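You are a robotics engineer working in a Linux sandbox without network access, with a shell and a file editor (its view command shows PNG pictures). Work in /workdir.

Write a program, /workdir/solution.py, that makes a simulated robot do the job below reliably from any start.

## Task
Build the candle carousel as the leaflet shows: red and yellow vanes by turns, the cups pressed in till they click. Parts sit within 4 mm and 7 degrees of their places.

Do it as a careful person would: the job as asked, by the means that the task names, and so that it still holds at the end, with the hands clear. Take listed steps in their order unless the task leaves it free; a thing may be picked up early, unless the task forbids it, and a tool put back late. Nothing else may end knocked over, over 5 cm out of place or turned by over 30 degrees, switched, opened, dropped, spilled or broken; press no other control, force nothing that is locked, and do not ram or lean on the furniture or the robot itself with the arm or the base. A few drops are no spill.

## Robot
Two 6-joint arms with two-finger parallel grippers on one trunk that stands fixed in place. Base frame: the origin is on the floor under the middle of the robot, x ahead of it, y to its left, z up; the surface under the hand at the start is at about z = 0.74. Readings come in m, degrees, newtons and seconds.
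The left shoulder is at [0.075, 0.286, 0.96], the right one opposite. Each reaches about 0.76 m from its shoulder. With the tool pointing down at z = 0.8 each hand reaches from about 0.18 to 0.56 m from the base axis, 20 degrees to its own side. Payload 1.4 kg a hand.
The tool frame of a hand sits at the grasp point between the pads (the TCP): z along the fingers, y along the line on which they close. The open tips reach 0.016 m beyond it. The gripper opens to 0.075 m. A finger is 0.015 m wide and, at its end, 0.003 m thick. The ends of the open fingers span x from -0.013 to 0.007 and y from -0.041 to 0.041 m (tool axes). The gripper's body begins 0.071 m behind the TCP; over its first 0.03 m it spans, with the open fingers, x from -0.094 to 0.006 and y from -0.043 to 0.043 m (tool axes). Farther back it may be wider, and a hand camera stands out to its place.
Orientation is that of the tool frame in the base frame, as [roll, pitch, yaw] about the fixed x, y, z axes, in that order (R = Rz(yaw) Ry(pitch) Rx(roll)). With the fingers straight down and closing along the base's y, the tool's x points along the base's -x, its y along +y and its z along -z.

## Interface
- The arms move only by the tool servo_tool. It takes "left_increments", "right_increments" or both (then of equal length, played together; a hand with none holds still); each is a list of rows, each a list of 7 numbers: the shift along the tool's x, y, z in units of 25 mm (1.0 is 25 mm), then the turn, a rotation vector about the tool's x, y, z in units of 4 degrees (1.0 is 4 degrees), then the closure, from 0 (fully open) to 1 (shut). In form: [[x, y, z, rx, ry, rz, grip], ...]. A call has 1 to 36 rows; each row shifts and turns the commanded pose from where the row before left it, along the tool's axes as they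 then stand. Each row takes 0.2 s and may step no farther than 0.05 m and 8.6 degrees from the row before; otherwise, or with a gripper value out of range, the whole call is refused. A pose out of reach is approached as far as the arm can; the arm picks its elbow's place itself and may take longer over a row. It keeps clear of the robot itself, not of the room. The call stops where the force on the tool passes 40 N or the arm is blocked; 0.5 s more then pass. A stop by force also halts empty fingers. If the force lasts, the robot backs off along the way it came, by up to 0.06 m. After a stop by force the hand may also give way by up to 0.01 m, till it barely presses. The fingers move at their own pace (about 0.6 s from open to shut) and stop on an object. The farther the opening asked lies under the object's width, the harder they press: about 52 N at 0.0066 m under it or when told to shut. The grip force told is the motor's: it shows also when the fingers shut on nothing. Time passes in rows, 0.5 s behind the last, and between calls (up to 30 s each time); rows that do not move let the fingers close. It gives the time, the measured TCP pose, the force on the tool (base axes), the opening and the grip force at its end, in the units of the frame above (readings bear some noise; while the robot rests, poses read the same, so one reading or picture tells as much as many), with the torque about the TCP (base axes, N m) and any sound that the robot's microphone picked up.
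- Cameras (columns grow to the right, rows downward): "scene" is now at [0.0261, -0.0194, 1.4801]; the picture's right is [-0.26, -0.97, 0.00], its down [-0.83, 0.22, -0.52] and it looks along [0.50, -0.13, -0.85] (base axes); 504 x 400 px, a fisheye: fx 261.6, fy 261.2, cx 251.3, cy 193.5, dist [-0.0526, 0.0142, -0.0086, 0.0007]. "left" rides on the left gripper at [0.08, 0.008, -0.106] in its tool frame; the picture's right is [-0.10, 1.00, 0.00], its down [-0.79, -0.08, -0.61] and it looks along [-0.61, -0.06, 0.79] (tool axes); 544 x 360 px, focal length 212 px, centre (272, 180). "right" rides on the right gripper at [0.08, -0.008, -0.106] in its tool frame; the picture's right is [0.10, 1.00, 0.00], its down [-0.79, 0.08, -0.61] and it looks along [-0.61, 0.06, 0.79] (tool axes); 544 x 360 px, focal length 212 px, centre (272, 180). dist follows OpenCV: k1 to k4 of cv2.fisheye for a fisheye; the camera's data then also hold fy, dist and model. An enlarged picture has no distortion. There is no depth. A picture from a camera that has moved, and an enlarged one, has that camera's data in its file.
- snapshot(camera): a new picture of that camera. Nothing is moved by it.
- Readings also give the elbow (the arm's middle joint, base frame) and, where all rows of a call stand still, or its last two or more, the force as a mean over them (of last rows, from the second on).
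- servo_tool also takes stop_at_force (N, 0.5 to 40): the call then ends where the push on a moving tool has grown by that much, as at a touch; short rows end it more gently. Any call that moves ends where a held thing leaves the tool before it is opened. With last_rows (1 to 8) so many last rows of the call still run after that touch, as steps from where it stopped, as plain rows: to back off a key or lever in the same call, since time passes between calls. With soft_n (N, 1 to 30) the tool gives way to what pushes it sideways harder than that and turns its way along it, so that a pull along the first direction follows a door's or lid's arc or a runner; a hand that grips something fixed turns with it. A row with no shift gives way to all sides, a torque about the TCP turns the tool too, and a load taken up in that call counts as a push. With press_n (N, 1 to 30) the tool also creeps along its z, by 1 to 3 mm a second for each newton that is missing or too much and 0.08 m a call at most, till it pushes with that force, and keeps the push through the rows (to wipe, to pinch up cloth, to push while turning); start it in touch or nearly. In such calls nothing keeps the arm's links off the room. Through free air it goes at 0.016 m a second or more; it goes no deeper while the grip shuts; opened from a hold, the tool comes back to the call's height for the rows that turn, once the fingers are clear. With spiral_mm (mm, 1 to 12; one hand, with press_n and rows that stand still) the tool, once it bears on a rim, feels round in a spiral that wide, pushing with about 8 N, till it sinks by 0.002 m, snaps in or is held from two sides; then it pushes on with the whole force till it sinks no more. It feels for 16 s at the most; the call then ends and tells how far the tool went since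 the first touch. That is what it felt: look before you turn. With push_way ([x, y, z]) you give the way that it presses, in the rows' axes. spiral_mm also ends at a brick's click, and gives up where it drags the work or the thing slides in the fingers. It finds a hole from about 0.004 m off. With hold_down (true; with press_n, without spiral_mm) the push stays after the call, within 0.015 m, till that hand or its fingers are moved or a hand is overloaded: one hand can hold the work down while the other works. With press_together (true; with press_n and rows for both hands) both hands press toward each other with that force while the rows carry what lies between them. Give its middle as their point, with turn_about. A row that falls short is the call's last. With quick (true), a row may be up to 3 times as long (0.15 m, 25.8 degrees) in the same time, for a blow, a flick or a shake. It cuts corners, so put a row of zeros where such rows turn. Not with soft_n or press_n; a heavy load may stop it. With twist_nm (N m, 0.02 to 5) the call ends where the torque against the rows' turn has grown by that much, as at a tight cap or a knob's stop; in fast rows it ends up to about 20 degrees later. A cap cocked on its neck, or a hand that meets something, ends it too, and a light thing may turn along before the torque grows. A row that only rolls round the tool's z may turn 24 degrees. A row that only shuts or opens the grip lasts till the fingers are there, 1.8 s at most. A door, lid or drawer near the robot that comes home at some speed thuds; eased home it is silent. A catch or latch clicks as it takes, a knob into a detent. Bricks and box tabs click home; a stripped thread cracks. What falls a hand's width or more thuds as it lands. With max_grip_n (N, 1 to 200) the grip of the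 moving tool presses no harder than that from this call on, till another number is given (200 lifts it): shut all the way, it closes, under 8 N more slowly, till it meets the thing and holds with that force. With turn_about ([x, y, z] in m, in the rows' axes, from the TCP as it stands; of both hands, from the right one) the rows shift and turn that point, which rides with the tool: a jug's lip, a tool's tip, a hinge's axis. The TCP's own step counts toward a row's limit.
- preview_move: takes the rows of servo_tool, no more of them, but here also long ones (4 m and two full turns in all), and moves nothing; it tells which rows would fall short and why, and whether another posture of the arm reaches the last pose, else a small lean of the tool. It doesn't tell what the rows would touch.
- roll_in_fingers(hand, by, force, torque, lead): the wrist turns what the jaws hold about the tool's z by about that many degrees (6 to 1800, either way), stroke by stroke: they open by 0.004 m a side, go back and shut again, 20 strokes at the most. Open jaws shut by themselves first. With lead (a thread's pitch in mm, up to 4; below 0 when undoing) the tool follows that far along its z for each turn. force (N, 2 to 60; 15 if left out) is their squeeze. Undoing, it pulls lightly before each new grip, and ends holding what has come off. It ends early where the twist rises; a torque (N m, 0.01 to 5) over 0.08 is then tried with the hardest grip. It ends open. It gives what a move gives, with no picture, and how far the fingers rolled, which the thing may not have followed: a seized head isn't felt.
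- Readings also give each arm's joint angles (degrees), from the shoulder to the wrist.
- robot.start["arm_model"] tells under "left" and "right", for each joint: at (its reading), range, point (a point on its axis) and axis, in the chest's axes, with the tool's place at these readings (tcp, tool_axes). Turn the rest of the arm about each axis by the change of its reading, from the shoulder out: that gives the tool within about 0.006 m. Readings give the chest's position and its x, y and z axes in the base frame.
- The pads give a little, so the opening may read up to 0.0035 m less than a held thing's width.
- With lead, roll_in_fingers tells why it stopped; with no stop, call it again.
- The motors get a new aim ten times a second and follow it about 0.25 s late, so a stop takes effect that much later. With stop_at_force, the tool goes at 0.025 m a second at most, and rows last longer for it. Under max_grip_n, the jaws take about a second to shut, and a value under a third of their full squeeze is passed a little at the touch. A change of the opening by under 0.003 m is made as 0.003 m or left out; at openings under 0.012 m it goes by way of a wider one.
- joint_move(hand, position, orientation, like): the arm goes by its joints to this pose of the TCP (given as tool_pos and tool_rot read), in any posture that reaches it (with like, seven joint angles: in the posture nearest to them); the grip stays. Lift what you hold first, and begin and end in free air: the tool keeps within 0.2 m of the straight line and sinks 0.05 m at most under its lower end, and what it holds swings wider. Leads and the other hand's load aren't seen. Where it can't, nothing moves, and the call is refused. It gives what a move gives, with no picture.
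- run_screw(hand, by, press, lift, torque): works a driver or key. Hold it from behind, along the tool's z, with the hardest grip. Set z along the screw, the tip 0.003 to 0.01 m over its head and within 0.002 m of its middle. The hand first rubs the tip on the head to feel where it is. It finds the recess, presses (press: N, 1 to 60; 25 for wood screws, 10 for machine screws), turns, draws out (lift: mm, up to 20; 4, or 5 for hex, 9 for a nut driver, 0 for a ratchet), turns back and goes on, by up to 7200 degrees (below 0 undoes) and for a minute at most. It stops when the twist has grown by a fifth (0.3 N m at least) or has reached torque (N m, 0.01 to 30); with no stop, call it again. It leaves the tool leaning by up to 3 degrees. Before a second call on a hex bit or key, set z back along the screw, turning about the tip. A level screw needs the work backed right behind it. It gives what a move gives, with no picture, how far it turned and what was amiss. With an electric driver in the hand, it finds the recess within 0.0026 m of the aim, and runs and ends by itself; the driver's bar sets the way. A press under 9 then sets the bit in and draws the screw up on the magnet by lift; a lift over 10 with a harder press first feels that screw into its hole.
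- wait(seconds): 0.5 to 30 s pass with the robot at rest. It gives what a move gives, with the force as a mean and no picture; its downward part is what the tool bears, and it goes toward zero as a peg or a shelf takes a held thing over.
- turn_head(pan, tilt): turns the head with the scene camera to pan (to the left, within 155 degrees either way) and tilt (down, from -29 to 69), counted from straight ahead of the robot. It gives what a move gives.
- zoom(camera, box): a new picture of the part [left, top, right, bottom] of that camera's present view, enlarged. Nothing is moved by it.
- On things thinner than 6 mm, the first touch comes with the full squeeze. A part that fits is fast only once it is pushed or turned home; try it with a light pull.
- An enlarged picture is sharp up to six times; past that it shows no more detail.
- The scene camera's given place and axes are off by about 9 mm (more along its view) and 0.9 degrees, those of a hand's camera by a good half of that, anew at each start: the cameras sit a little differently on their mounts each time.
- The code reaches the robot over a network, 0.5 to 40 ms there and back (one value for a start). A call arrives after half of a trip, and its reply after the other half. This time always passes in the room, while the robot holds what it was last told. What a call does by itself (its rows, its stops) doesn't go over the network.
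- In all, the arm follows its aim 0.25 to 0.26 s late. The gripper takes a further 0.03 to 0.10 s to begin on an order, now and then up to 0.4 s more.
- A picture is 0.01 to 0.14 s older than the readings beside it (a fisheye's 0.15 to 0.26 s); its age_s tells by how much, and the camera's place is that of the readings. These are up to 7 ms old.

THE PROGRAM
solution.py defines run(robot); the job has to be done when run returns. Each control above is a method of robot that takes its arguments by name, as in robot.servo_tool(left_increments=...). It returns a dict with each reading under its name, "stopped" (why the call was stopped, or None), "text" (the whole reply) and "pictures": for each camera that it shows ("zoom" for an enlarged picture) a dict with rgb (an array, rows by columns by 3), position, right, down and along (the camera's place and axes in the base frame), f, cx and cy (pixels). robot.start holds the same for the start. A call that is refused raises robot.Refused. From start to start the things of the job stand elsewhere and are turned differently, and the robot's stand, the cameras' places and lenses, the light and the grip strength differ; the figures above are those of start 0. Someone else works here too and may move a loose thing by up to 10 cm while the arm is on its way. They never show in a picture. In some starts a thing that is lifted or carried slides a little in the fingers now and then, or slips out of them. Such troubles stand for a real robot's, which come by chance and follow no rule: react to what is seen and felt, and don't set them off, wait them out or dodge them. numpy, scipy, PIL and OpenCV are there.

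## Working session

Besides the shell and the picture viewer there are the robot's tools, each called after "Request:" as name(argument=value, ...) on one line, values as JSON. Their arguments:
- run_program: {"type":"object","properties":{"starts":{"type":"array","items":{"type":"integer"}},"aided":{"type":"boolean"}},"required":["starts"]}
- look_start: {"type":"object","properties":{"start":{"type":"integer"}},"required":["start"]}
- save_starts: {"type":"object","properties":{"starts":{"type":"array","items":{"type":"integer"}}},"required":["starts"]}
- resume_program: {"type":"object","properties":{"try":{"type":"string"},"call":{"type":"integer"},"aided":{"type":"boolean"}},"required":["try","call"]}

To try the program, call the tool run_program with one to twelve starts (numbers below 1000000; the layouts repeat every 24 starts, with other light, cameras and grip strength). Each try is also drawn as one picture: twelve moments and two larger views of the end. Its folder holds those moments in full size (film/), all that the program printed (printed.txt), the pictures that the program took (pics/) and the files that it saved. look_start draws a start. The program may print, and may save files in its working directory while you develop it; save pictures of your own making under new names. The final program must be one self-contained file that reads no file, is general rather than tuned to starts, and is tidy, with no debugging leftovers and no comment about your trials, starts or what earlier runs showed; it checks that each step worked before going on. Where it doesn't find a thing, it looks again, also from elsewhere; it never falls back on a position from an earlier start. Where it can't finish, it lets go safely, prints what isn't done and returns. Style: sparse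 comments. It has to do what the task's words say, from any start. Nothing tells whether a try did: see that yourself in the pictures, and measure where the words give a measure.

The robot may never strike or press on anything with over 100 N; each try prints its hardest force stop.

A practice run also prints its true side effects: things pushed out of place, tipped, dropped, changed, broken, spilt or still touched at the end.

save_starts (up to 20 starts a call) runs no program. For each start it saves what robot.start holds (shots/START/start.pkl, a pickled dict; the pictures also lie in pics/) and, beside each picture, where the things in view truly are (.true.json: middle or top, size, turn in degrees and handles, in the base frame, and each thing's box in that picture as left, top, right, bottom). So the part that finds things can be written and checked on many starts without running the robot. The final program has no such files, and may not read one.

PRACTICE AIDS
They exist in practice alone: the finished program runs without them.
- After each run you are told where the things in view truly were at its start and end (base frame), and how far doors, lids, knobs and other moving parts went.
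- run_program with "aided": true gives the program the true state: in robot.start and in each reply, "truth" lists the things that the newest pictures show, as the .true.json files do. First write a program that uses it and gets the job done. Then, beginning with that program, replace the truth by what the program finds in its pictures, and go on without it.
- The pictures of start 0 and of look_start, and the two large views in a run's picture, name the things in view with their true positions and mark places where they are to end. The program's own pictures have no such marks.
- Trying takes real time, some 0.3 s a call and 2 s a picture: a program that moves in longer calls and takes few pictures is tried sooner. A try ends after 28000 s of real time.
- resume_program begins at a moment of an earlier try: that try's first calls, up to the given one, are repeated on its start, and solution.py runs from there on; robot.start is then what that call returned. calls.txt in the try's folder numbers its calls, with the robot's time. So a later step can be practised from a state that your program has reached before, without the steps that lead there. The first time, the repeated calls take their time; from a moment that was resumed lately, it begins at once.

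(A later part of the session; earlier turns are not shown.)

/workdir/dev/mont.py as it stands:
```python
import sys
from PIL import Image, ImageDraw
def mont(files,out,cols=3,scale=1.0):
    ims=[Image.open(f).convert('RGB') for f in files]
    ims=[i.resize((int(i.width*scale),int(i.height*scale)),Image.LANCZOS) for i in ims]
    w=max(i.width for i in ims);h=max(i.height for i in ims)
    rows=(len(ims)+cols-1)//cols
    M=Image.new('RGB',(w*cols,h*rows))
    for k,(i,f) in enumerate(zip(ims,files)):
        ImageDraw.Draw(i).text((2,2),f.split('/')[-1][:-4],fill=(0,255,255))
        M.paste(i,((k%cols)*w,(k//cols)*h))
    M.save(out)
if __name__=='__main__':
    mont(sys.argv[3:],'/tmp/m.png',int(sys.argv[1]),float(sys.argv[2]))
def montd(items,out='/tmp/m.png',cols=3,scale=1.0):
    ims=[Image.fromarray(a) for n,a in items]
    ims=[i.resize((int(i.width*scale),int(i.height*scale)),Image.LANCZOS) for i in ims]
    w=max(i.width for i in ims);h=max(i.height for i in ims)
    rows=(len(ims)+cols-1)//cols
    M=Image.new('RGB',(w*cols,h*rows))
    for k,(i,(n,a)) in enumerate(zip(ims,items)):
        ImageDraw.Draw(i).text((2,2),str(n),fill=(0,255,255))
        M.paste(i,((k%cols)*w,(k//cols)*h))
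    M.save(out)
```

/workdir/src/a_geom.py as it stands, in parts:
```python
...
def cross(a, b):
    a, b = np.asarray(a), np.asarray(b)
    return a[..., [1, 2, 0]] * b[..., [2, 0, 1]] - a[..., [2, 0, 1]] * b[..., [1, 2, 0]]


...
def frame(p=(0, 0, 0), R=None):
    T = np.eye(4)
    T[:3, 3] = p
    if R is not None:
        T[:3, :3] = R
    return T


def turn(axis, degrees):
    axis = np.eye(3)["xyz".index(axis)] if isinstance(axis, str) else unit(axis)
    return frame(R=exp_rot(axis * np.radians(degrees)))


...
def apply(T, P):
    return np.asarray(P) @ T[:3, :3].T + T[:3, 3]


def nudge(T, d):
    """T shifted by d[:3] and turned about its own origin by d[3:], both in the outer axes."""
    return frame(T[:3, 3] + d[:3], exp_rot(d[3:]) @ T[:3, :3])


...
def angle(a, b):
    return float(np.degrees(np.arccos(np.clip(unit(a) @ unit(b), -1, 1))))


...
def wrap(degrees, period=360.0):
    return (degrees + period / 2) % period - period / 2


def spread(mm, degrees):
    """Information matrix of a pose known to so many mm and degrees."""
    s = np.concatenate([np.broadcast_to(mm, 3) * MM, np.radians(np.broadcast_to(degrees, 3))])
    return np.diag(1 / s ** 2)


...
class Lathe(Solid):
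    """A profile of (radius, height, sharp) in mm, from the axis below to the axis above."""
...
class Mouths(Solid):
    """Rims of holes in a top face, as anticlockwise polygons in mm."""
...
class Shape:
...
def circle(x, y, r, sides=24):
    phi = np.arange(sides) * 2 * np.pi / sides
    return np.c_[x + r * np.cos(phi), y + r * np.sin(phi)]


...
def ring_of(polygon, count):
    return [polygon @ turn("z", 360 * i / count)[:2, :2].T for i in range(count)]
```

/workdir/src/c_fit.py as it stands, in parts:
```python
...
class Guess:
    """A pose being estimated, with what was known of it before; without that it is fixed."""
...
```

```bash
cd /workdir
cat > src/d_arm.py <<'EOF'


# ---------------------------------------------------------------- the arms

def turns(axis, degrees):
    a = np.radians(degrees)
    i, j = (axis + 1) % 3, (axis + 2) % 3
    T = np.tile(np.eye(4), np.shape(a) + (1, 1))
    T[..., i, i] = T[..., j, j] = np.cos(a)
    T[..., j, i], T[..., i, j] = np.sin(a), -np.sin(a)
    return T


class Linkage:
    """The arm as its motors read it. Joints: swivel, shoulder, elbow, wrist pitch, wrist side, roll."""
    AXES = (2, 1, 1, 1, 0, 2)
    SQUARE = np.array([0, 0, 90, 90, 90, 0.0])

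    def __init__(self, model, chest):
        used = [i for i, a in enumerate(model["axis"]) if np.any(a)]
        at, limits, point, axis = (np.array(model[k], float)[used] for k in ("at", "range", "point", "axis"))
        moved, points, signs = np.eye(4), [], []
        for i in range(6):
            points.append(apply(moved, point[i]))
            signs.append(np.sign((moved[:3, :3] @ axis[i])[self.AXES[i]]))
            moved = moved @ frame(point[i]) @ turn(axis[i], self.SQUARE[i] - at[i]) @ frame(-point[i])
        wrist = np.array([points[5][0], points[0][1], points[4][2]])
        points[0][2] = points[1][2]
        self.root = chest @ frame(points[0])
        self.links = [(b - a) * [1, 0, 1] for a, b in zip(points[:4], points[1:4] + [wrist])]
        self.tool = frame((apply(moved, model["tcp"]) - wrist) * [1, 0, 1], np.diag([-1.0, 1, -1]))
        self.limits = np.sort((limits - self.SQUARE[:, None]) * np.array(signs)[:, None], axis=1)

    def chain(self, q, root):
        T, frames = root, []
        for i, axis in enumerate(self.AXES):
            if 0 < i < 5:
                T = T @ frame(self.links[i - 1])
            T = T @ turns(axis, q[..., i])
            frames.append(T)
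        return frames

    def pose(self, q):
        return self.chain(q, self.root)[-1] @ self.tool

    def solve(self, W):
        """Joint angles for wrist frames given in the root's axes; NaN beyond reach."""
        swivel = np.degrees(np.arctan2(W[..., 1, 3], W[..., 0, 3]))
        W = turns(2, -swivel) @ W
        side = -np.arcsin(np.clip(W[..., 1, 2], -1, 1))
        pitch = np.arctan2(W[..., 0, 2], W[..., 2, 2])
        roll = np.arctan2(W[..., 1, 0], W[..., 1, 1])
        shoulder, upper, fore, drop = (v[2] + 1j * v[0] for v in self.links)
        aim = W[..., 2, 3] + 1j * W[..., 0, 3] - drop * np.exp(1j * pitch) - shoulder
        cos = (np.abs(aim) ** 2 - abs(upper) ** 2 - abs(fore) ** 2) / (2 * abs(upper) * abs(fore))
        elbow = np.where(np.abs(cos) < 1, np.arccos(np.clip(cos, -1, 1)), np.nan) - np.angle(fore / upper)
        lift = np.angle(aim) - np.angle(upper + fore * np.exp(1j * elbow))
        bend = wrap(np.degrees(pitch - lift - elbow) + 90) - 90
        return np.stack([swivel, np.degrees(lift), np.degrees(elbow), bend, np.degrees(side), np.degrees(roll)], -1)

    def angles(self, T):
        return self.solve(inv(self.root) @ T @ inv(self.tool))


class ArmModel(Linkage):
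    """Where the tool truly is: joint offsets, root and tool offsets and sag, learnt from pictures."""

    def __init__(self, model, chest):
        super().__init__(model, chest)
        self.errors = np.concatenate([np.zeros(18), [0.15, 0.08, 0.15]])
        self.doubt = np.diag(np.concatenate([[1, 1.2, 1, 2, 2, 2.5], [12, 12, 8, 0.5, 0.5, 0.5],
                                             [3, 3, 3, 0.4, 0.4, 0.4], [0.2, 0.2, 0.2]]) ** 2)

    def offsets(self, errors):
        scale = np.array([MM] * 3 + [np.pi / 180] * 3)
        return nudge(self.root, errors[6:12] * scale), self.tool @ nudge(np.eye(4), errors[12:18] * scale)

    def slack(self, q, errors):
        upper, fore, hand = np.moveaxis(np.radians(np.cumsum(q[..., 1:4], -1)), -1, 0)
        load = np.stack([1.2 * np.sin(upper) + 0.9 * np.cos(fore), 0.9 * np.cos(fore), -1.5 * np.sin(hand)], -1)
        out = np.zeros(np.shape(q)) + errors[:6]
        out[..., 1:4] += load * errors[18:]
        return out

    def frames(self, q, errors=None):
        errors = self.errors if errors is None else errors
        root, tool = self.offsets(errors)
        frames = self.chain(q + self.slack(q, errors), root)
        return frames + [frames[-1] @ tool]

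    def true_pose(self, q):
        return self.frames(q)[-1]

    def joints_for(self, T):
        root, tool = self.offsets(self.errors)
        q = self.solve(inv(root) @ T @ inv(tool))
        return q - self.slack(q, self.errors)

    def room(self, q):
        """Degrees left before the nearest joint limit; -inf beyond reach."""
        return np.nan_to_num(np.minimum(q - self.limits[:, 0], self.limits[:, 1] - q).min(-1), nan=-np.inf)

    def jacobian(self, q, point):
        frames = self.frames(q)
        axes = np.array([T[:3, a] for T, a in zip(frames, self.AXES)])
        return np.hstack([cross(axes, point - np.array([T[:3, 3] for T in frames[:6]])), axes]).T

    def linearised(self, q, mount):
        seen = self.true_pose(q) @ mount
        H = np.array([gap(self.frames(q, self.errors + 0.01 * e)[-1] @ mount, seen) for e in np.eye(21)]).T / 0.01
        J = self.jacobian(q, seen[:3, 3]) * np.radians([0.14, 0.04, 0.04, 0.05, 0.06, 0.06])
        return seen, H, J @ J.T + np.linalg.inv(spread(0.4, 0.06))

    def expect(self, q, mount):
        seen, H, play = self.linearised(q, mount)
        return Guess(seen, np.linalg.inv(H @ self.doubt @ H.T + play))

    def learn(self, q, mount, camera):
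        """Takes in a camera pose that was fitted starting from `expect`."""
        seen, H, play = self.linearised(q, mount)
        gain = self.doubt @ H.T @ np.linalg.inv(H @ self.doubt @ H.T + play)
        self.errors = self.errors + gain @ gap(camera.pose, seen)
        self.doubt = self.doubt - gain @ (H @ self.doubt @ H.T + play - camera.covariance) @ gain.T


def tool_reading(reply, hand):
    return frame(reply[hand + "_tool_pos"], Rotation.from_euler("xyz", reply[hand + "_tool_rot"], degrees=True).as_matrix())
EOF
cat > dev/calib.py <<'EOF'
from tools import *
load(globals(),'d')
def base_shape():
    return Shape([Lathe('wood',[(0,0,0),(122,0,0),(122,17,1),(0,17,0)]),Lathe('metal',[(0,17,0),(8.15,17,1),(8.15,20.4,1),(2.8,20.4,0),(2.8,88,0),(.8,95,0),(0,95,0)],24)],[Mouths(ring_of(circle(96.1,0,5.5),3),17)])
def calibrated(st):
    C=pickle.load(open('/workdir/dev/campose.pkl','rb')); out={}
    for h in HANDS:
        S=[c for c in C if c[0]==st and c[1]==h and c[6]>0.7]; A=ArmModel(S[0][7][h],frame([0,0,.96]))
        A.doubt[12:15,12:15]=np.eye(3)*36
        for _,_,told,true,cov,state,sc,_ in S:
            T=tool_reading(state,h); A.mount=inv(T)@told; q=A.angles(T); g=A.expect(q,A.mount)
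            e=gap(true,g.pose); Ki=np.linalg.inv(cov); g.covariance=np.linalg.inv(g.known+Ki); g.pose=nudge(g.pose,g.covariance@Ki@e)
            A.learn(q,A.mount,g)
            if __name__=='__main__' and h=='right': print(q,e[:3]*1000,np.degrees(e[3:]),np.abs(A.pose(q)-T).max(),np.abs(A.joints_for(A.true_pose(q))-q).max())
        out[h]=A
    return out
if __name__=='__main__':
    A=calibrated(0); print(A['left'].limits,A['left'].links,A['left'].tool,A['right'].errors)
EOF
python3 dev/calib.py
```

```text
[ 37.73  26.3   -4.58 -33.17   1.39 -57.31] [-3.67  4.49  5.13] [-0.31 -2.52 -2.54] 2.220446049250313e-16 0.004995521772237055
[ 38.98  22.79   5.69 -64.34 -18.69  43.42] [-8.16  7.3  -1.46] [-0.19 -0.22  0.44] 1.942890293094024e-16 0.004000718934506153
[ 33.17  13.63   3.49 -50.94   4.51  46.  ] [ 4.5  -0.57  0.93] [-0.49  0.2   0.01] 2.220446049250313e-16 0.004297932051208875
[  46.97   43.34  -37.58  -20.71  -10.56 -102.58] [-0.25 -1.6   0.87] [ 0.65 -0.12 -0.13] 3.3306690738754696e-16 0.006815256599921327
[ 27.87  36.83 -24.   -26.67  17.02  51.15] [0.99 1.74 0.52] [-0.33 -0.17  0.07] 2.220446049250313e-16 0.011086883570200712
[ 48.74  43.34 -41.28 -26.49   0.03 -39.1 ] [ 1.27  0.16 -0.24] [-0.23  0.15  0.02] 2.220446049250313e-16 0.008948374627902211
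[ 29.59  27.42  -2.33 -35.65  -5.8  -52.18] [0.04 3.16 1.52] [-0.14  0.3  -0.06] 2.220446049250313e-16 0.00807931770091841
[ 47.4   19.42  20.75 -78.02  -4.47 -55.82] [-0.54  0.05 -0.9 ] [ 0.11 -0.28 -0.35] 2.220446049250313e-16 0.005009905810908322
[ 57.64  35.76 -21.9  -27.55 -25.11  -8.38] [ 1.64 -0.58 -0.52] [-0.03  0.11 -0.11] 1.6653345369377348e-16 0.006821018512841448
[ 33.6   27.35 -17.04 -17.83   6.46  99.29] [0.25 2.43 1.95] [-0.35 -0.12  0.06] 2.220446049250313e-16 0.00810631683442864
[ 29.33  39.17 -30.03 -22.54   2.4  -22.96] [-1.54  1.96  0.08] [-0.11 -0.06  0.09] 3.3306690738754696e-16 0.007409118007142723
[ 48.    39.97 -29.19 -23.71   5.77  19.67] [-0.6  -0.13 -0.26] [-0.28 -0.28 -0.02] 2.220446049250313e-16 0.0059833330102243565
[ 20.76  23.78   1.55 -44.09  23.39  23.06] [-0.59  1.3   0.56] [-0.35 -0.1  -0.04] 3.3306690738754696e-16 0.007216974183684499
[ 28.7   28.14 -18.59 -32.75   6.39  65.98] [ 1.35 -0.54  1.15] [-0.12  0.11 -0.09] 3.3306690738754696e-16 0.006511873423598047
[[-173.  148.]
 [ -88.  118.]
 [ -88.   85.]
 [-178.   -2.]
 [ -88.   88.]
 [-118.  118.]] [array([ 0.02, -0.  ,  0.  ]), array([0.  , 0.  , 0.26]), array([ 0.24, -0.  ,  0.06]), array([ 0.  ,  0.  , -0.07])] [[-1.    0.    0.   -0.04]
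 [ 0.    1.    0.   -0.  ]
 [ 0.    0.   -1.   -0.17]
 [ 0.    0.    0.    1.  ]] [  0.26  -0.97   0.83  -1.94  -2.1   -2.13  -6.62   2.98  -4.4   -0.36  -0.33   0.06  -1.46  -1.17 -11.78  -0.04   0.11   0.05   0.26   0.12   0.18]
```

```bash
cd /workdir; ls -la . src dev runs; wc -l src/*.py dev/*.py
```

```text
.:
total 44
drwxr-xr-x  8 agent agent 4096 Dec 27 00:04 .
drwxr-xr-x 22 root  root  4096 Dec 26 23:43 ..
drwxr-xr-x  2 agent agent 4096 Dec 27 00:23 dev
drwxr-xr-x  2 agent agent 4096 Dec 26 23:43 pics
drwxr-xr-x 17 agent agent 4096 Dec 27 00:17 runs
drwxr-xr-x 14 agent agent 4096 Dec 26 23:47 shots
-rw-r--r--  1 agent agent 5085 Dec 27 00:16 solution.py
drwxr-xr-x  2 agent agent 4096 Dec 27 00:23 src
drwxr-xr-x  3 agent agent 4096 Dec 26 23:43 start0

dev:
total 208
drwxr-xr-x 2 agent agent   4096 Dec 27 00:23 .
drwxr-xr-x 8 agent agent   4096 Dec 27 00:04 ..
-rw-r--r-- 1 agent agent   2507 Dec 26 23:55 basic.py
-rw-r--r-- 1 agent agent   1144 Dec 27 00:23 calib.py
-rw-r--r-- 1 agent agent 163889 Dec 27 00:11 campose.pkl
-rw-r--r-- 1 agent agent   1616 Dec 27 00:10 fit_base.py
-rw-r--r-- 1 agent agent   1613 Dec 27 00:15 fit_finger.py
-rw-r--r-- 1 agent agent   2528 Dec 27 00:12 fit_kin.py
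-rw-r--r-- 1 agent agent   3807 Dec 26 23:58 hdr.py
-rw-r--r-- 1 agent agent   2319 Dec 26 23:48 kin.py
-rw-r--r-- 1 agent agent   1128 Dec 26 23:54 mont.py
-rw-r--r-- 1 agent agent   3203 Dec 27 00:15 tools.py

runs:
total 68
drwxr-xr-x 17 agent agent 4096 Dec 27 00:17 .
drwxr-xr-x  8 agent agent 4096 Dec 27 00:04 ..
drwxr-xr-x  3 agent agent 4096 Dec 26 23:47 002_start1
drwxr-xr-x  4 agent agent 4096 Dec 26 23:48 003_start0
drwxr-xr-x  4 agent agent 4096 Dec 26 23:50 004_start0
drwxr-xr-x  4 agent agent 4096 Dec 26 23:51 005_start0
drwxr-xr-x  4 agent agent 4096 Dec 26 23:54 006_start0
drwxr-xr-x  4 agent agent 4096 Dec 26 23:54 006_start1
drwxr-xr-x  4 agent agent 4096 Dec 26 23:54 006_start5
drwxr-xr-x  4 agent agent 4096 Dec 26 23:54 006_start9
drwxr-xr-x  4 agent agent 4096 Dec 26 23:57 007_start0
drwxr-xr-x  4 agent agent 4096 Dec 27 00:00 008_start0
drwxr-xr-x  4 agent agent 4096 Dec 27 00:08 009_start0
drwxr-xr-x  4 agent agent 4096 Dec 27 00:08 009_start3
drwxr-xr-x  4 agent agent 4096 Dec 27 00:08 009_start6
drwxr-xr-x  4 agent agent 4096 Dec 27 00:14 010_start3
drwxr-xr-x  4 agent agent 4096 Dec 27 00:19 011_start0

src:
total 44
drwxr-xr-x 2 agent agent  4096 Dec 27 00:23 .
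drwxr-xr-x 8 agent agent  4096 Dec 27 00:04 ..
-rw-r--r-- 1 agent agent 11796 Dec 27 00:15 a_geom.py
-rw-r--r-- 1 agent agent   245 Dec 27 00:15 b_parts.py
-rw-r--r-- 1 agent agent  9794 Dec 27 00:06 c_fit.py
-rw-r--r-- 1 agent agent  5961 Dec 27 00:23 d_arm.py
  298 src/a_geom.py
    8 src/b_parts.py
  201 src/c_fit.py
  127 src/d_arm.py
   42 dev/basic.py
   18 dev/calib.py
   28 dev/fit_base.py
   28 dev/fit_finger.py
   44 dev/fit_kin.py
   69 dev/hdr.py
   48 dev/kin.py
   24 dev/mont.py
   53 dev/tools.py
  988 total
```

```bash
cd /workdir; cat src/a_geom.py src/b_parts.py
```

```text
"""Builds the candle carousel: turntable, pumpkins, cups, candles, hub, red vanes, yellow vanes."""
import itertools

import cv2
import numpy as np
from scipy.spatial.transform import Rotation

MM = 1e-3
TABLE_Z = 0.74
UP = np.array([0.0, 0.0, 1.0])
HANDS = ("left", "right")


# ---------------------------------------------------------------- rigid motions

def unit(v):
    v = np.asarray(v, float)
    return v / (np.linalg.norm(v, axis=-1, keepdims=True) + 1e-12)


def cross(a, b):
    a, b = np.asarray(a), np.asarray(b)
    return a[..., [1, 2, 0]] * b[..., [2, 0, 1]] - a[..., [2, 0, 1]] * b[..., [1, 2, 0]]


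def skew(v):
    return np.array([[0, -v[2], v[1]], [v[2], 0, -v[0]], [-v[1], v[0], 0.0]])


def exp_rot(v):
    return cv2.Rodrigues(np.array(v, float))[0]


def log_rot(R):
    v = 0.5 * np.array([R[2, 1] - R[1, 2], R[0, 2] - R[2, 0], R[1, 0] - R[0, 1]])
    s, c = np.linalg.norm(v), 0.5 * (np.trace(R) - 1)
    if c < -0.9:
        return Rotation.from_matrix(R).as_rotvec()
    return v * (np.arctan2(s, c) / s if s > 1e-9 else 1.0)


def frame(p=(0, 0, 0), R=None):
    T = np.eye(4)
    T[:3, 3] = p
    if R is not None:
        T[:3, :3] = R
    return T


def turn(axis, degrees):
    axis = np.eye(3)["xyz".index(axis)] if isinstance(axis, str) else unit(axis)
    return frame(R=exp_rot(axis * np.radians(degrees)))


def shift(x=0.0, y=0.0, z=0.0):
    return frame((x, y, z))


def inv(T):
    return frame(-T[:3, :3].T @ T[:3, 3], T[:3, :3].T)


def apply(T, P):
    return np.asarray(P) @ T[:3, :3].T + T[:3, 3]


def nudge(T, d):
    """T shifted by d[:3] and turned about its own origin by d[3:], both in the outer axes."""
    return frame(T[:3, 3] + d[:3], exp_rot(d[3:]) @ T[:3, :3])


def gap(A, B):
    """The nudge that takes B to A."""
    return np.concatenate([A[:3, 3] - B[:3, 3], log_rot(A[:3, :3] @ B[:3, :3].T)])


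def angle(a, b):
    return float(np.degrees(np.arccos(np.clip(unit(a) @ unit(b), -1, 1))))


def swing(a, b):
    """The shortest rotation that takes direction a to direction b."""
    axis = cross(unit(a), unit(b))
    if np.linalg.norm(axis) < 1e-9:
        axis = cross(a, [0.48, 0.6, 0.64])
    return exp_rot(unit(axis) * np.radians(angle(a, b)))


def heading(v):
    return float(np.degrees(np.arctan2(v[1], v[0])))


def wrap(degrees, period=360.0):
    return (degrees + period / 2) % period - period / 2


def spread(mm, degrees):
    """Information matrix of a pose known to so many mm and degrees."""
    s = np.concatenate([np.broadcast_to(mm, 3) * MM, np.radians(np.broadcast_to(degrees, 3))])
    return np.diag(1 / s ** 2)


# ---------------------------------------------------------------- solids

class Outline:
    """Signed distance to a plane polygon, from a table."""

    def __init__(self, polygon):
        self.lo = polygon.min(0) - 0.004
        self.hi = polygon.max(0) + 0.004
        self.cell = max(0.2 * MM, (self.hi - self.lo).max() / 700)
        mask = np.zeros(np.ceil((self.hi - self.lo) / self.cell).astype(int)[::-1] + 2, np.uint8)
        cv2.fillPoly(mask, [np.round((polygon - self.lo) / self.cell * 16).astype(np.int32)], 1, shift=4)
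        self.table = self.cell * (cv2.distanceTransform(1 - mask, cv2.DIST_L2, 5)
                                  - cv2.distanceTransform(mask, cv2.DIST_L2, 5) + mask)

    def __call__(self, x, y):
        cx, cy = np.clip(x, self.lo[0], self.hi[0]), np.clip(y, self.lo[1], self.hi[1])
        d = self.table[((cy - self.lo[1]) / self.cell + 0.5).astype(int), ((cx - self.lo[0]) / self.cell + 0.5).astype(int)]
        out = np.hypot(x - cx, y - cy)
        return np.where(out > 0, np.maximum(np.hypot(out, d), out + 0.004), d)


class Solid:
    """Vertices, and edges with the normals of their two faces; a sharp edge shows also inside the silhouette."""
    outline = None

    def finish(self, paint, vertices, edges, first, second, sharp, place=None):
        self.paint = paint
        self.place = np.eye(4) if place is None else place
        self.back = inv(self.place)
        R = self.place[:3, :3]
        self.vertices = apply(self.place, vertices)
        self.edges, self.sharp = np.array(edges), np.array(sharp, bool)
        self.first, self.second = np.array(first) @ R.T, np.array(second) @ R.T

    def seen_edges(self, eye):
        """Edges that face the eye, and for those on the silhouette the outward normal."""
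        ray = eye - self.vertices[self.edges].mean(1)
        a, b = (self.first * ray).sum(1) > 0, (self.second * ray).sum(1) > 0
        keep = (a != b) | (self.sharp & a)
        return np.nonzero(keep)[0], ((self.first + self.second) * (a != b)[:, None])[keep]

    def skin(self, spacing):
        ends = self.vertices[self.edges]
        n = int(np.linalg.norm(ends[:, 1] - ends[:, 0], axis=1).max() / spacing * 2) + 2
        t = np.linspace(0, 1, n)[:, None, None]
        P = (ends[:, 0] * (1 - t) + ends[:, 1] * t).reshape(-1, 3)
        return P[np.unique(np.round(P / spacing).astype(int), axis=0, return_index=True)[1]]


class Lathe(Solid):
    """A profile of (radius, height, sharp) in mm, from the axis below to the axis above."""

    def __init__(self, paint, profile, sides=48):
        profile = np.array(profile, float)
        self.profile = p = profile[:, :2] * MM
        step = np.diff(p, axis=0)
        normal = unit(np.c_[step[:, 1], -step[:, 0]])
        phi = np.arange(sides) * 2 * np.pi / sides

        def around(rz, at):
            return np.c_[rz[0] * np.cos(at), rz[0] * np.sin(at), np.full(sides, rz[1])]

        k, half = np.arange(sides), np.pi / sides
        edges, first, second, sharp = [], [], [], []
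        for i in range(len(p) - 1):
            edges.append(np.c_[i * sides + k, (i + 1) * sides + k])
            first.append(around(normal[i], phi - half))
            second.append(around(normal[i], phi + half))
            sharp += [False] * sides
            if i:
                edges.append(np.c_[i * sides + k, i * sides + (k + 1) % sides])
                first.append(around(normal[i - 1], phi + half))
                second.append(around(normal[i], phi + half))
                sharp += [profile[i, 2] > 0] * sides
        self.finish(paint, np.vstack([around(rz, phi) for rz in p]), np.vstack(edges), np.vstack(first),
                    np.vstack(second), sharp)

    def distance(self, P):
        if self.outline is None:
            self.outline = Outline(np.vstack([self.profile, self.profile[::-1] * [-1, 1]]))
        return self.outline(np.hypot(P[..., 0], P[..., 1]), P[..., 2])


class Plate(Solid):
    """An anticlockwise polygon in mm with a thickness, set at a place."""

    def __init__(self, paint, polygon, thickness, place=None, sharp=True):
        self.polygon = p = np.array(polygon, float) * MM
        self.half = thickness * MM / 2
        n = len(p)
        step = np.roll(p, -1, 0) - p
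        side = unit(np.c_[step[:, 1], -step[:, 0], np.zeros(n)])
        before, top = np.roll(side, 1, 0), np.tile(UP, (n, 1))
        k = np.arange(n)
        corners = (side * before).sum(1) < 0.5
        self.finish(paint, np.vstack([np.c_[p, np.full(n, z)] for z in (-self.half, self.half)]),
                    np.vstack([np.c_[k, (k + 1) % n], n + np.c_[k, (k + 1) % n], np.c_[k, k + n]]),
                    np.vstack([side, side, side]), np.vstack([-top, top, before]),
                    np.concatenate([np.full(2 * n, sharp), corners & sharp]), place)

    def distance(self, P):
        if self.outline is None:
            self.outline = Outline(self.polygon)
        P = apply(self.back, P)
        a, b = self.outline(P[..., 0], P[..., 1]), np.abs(P[..., 2]) - self.half
        return np.hypot(np.maximum(a, 0), np.maximum(b, 0)) + np.minimum(np.maximum(a, b), 0)


class Finger(Solid):
    """Sections of (z, front x, back x, thickness) in mm from root to tip; the inner face lies at y = side * inner."""

    def __init__(self, sections, inner, side):
        self.sections, self.inner, self.side = np.array(sections, float) * MM, inner, side
        rings = np.array([[(xf, inner, z), (xf, inner + t, z), (xb, inner + t, z), (xb, inner, z)]
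                          for z, xf, xb, t in self.sections])
        faces = unit(cross(np.roll(rings, -1, 1)[:-1] - rings[:-1], rings[1:] - rings[:-1]))
        faces = np.concatenate([faces, np.tile(UP, (1, 4, 1))])
        edges, first, second = [], [], []
        for i, k in itertools.product(range(len(rings) - 1), range(4)):
            edges += [(4 * i + k, 4 * i + 4 + k), (4 * i + 4 + k, 4 * i + 4 + (k + 1) % 4)]
            first += [faces[i, k]] * 2
            second += [faces[i, k - 1], faces[i + 1, k]]
        flip = np.array([1, side, 1])
        self.finish("hand", rings.reshape(-1, 3) * flip, edges, first * flip, second * flip, [False] * len(edges))

    def distance(self, P):
        x, y, z = P[..., 0], P[..., 1] * self.side - self.inner, P[..., 2]
        front, back, thick = (np.interp(z, self.sections[:, 0], self.sections[:, i]) for i in (1, 2, 3))
        d = np.array([np.maximum(x - front, 0.7 * (back - x)), np.maximum(-y, 0.93 * (y - thick)),
                      np.maximum(z - self.sections[-1, 0], self.sections[0, 0] - z)])
        return np.sqrt((np.maximum(d, 0) ** 2).sum(0)) + np.minimum(d.max(0), 0)


class Mouths(Solid):
    """Rims of holes in a top face, as anticlockwise polygons in mm."""

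    def __init__(self, polygons, z):
        n = len(polygons[0])
        k = np.arange(n)
        self.vertices = np.vstack([np.c_[p, np.full(n, z)] for p in polygons]) * MM
        self.edges = np.vstack([i * n + np.c_[k, (k + 1) % n] for i in range(len(polygons))])
        self.paint = "hole"

    def seen_edges(self, eye):
        keep = np.arange(len(self.edges) if eye[2] > self.vertices[0, 2] else 0)
        step = self.vertices[self.edges[keep, 1]] - self.vertices[self.edges[keep, 0]]
        return keep, cross(step, UP)


class Shape:
    def __init__(self, solids, mouths=()):
        self.solids = list(solids)
        self.drawn = self.solids + list(mouths)
        corners = np.vstack([s.vertices for s in self.solids])
        self.centre = (corners.min(0) + corners.max(0)) / 2
        self.radius = np.linalg.norm(corners - self.centre, axis=1).max()
        self.skins = {}

    def distance(self, P):
        return np.min([s.distance(P) for s in self.solids], axis=0)

    def skin(self, spacing):
        if spacing not in self.skins:
            self.skins[spacing] = np.vstack([s.skin(spacing) for s in self.solids])
        return self.skins[spacing]

    def blocks(self, eye, P, skip=1.5 * MM, depth=0.25 * MM):
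        """Which points are hidden from the eye by this shape."""
        length = np.linalg.norm(eye - P, axis=1)
        ray = (eye - P) / length[:, None]
        mid = ((self.centre - P) * ray).sum(1)
        half = np.sqrt(np.maximum(self.radius ** 2 - ((self.centre - P) ** 2).sum(1) + mid ** 2, 0))
        t, end = np.maximum(mid - half, skip), np.minimum(mid + half, length)
        hidden = np.zeros(len(P), bool)
        live = np.nonzero(t < end)[0]
        for step in range(40):
            if not len(live):
                break
            d = self.distance(P[live] + ray[live] * t[live, None])
            hidden[live[d < -depth]] = True
            t[live] += np.maximum(d, (0.8 + 0.06 * step) * MM)
            live = live[(d >= -depth) & (t[live] < end[live])]
        return hidden


def circle(x, y, r, sides=24):
    phi = np.arange(sides) * 2 * np.pi / sides
    return np.c_[x + r * np.cos(phi), y + r * np.sin(phi)]


def oblong(x, y, length, width):
    return np.array([[-1, -1], [1, -1], [1, 1], [-1, 1]]) * [length / 2, width / 2] + [x, y]


def ring_of(polygon, count):
    return [polygon @ turn("z", 360 * i / count)[:2, :2].T for i in range(count)]


def plausible(paint, inner, outer, rim):
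    if paint == "hole":
        return (inner.sum(-1) < outer.sum(-1)) * 1.0
    if paint == "hand":
        return np.where(inner.sum(-1) < outer.sum(-1), 1.0, 0.3)
    return np.ones(inner.shape[:2])
```

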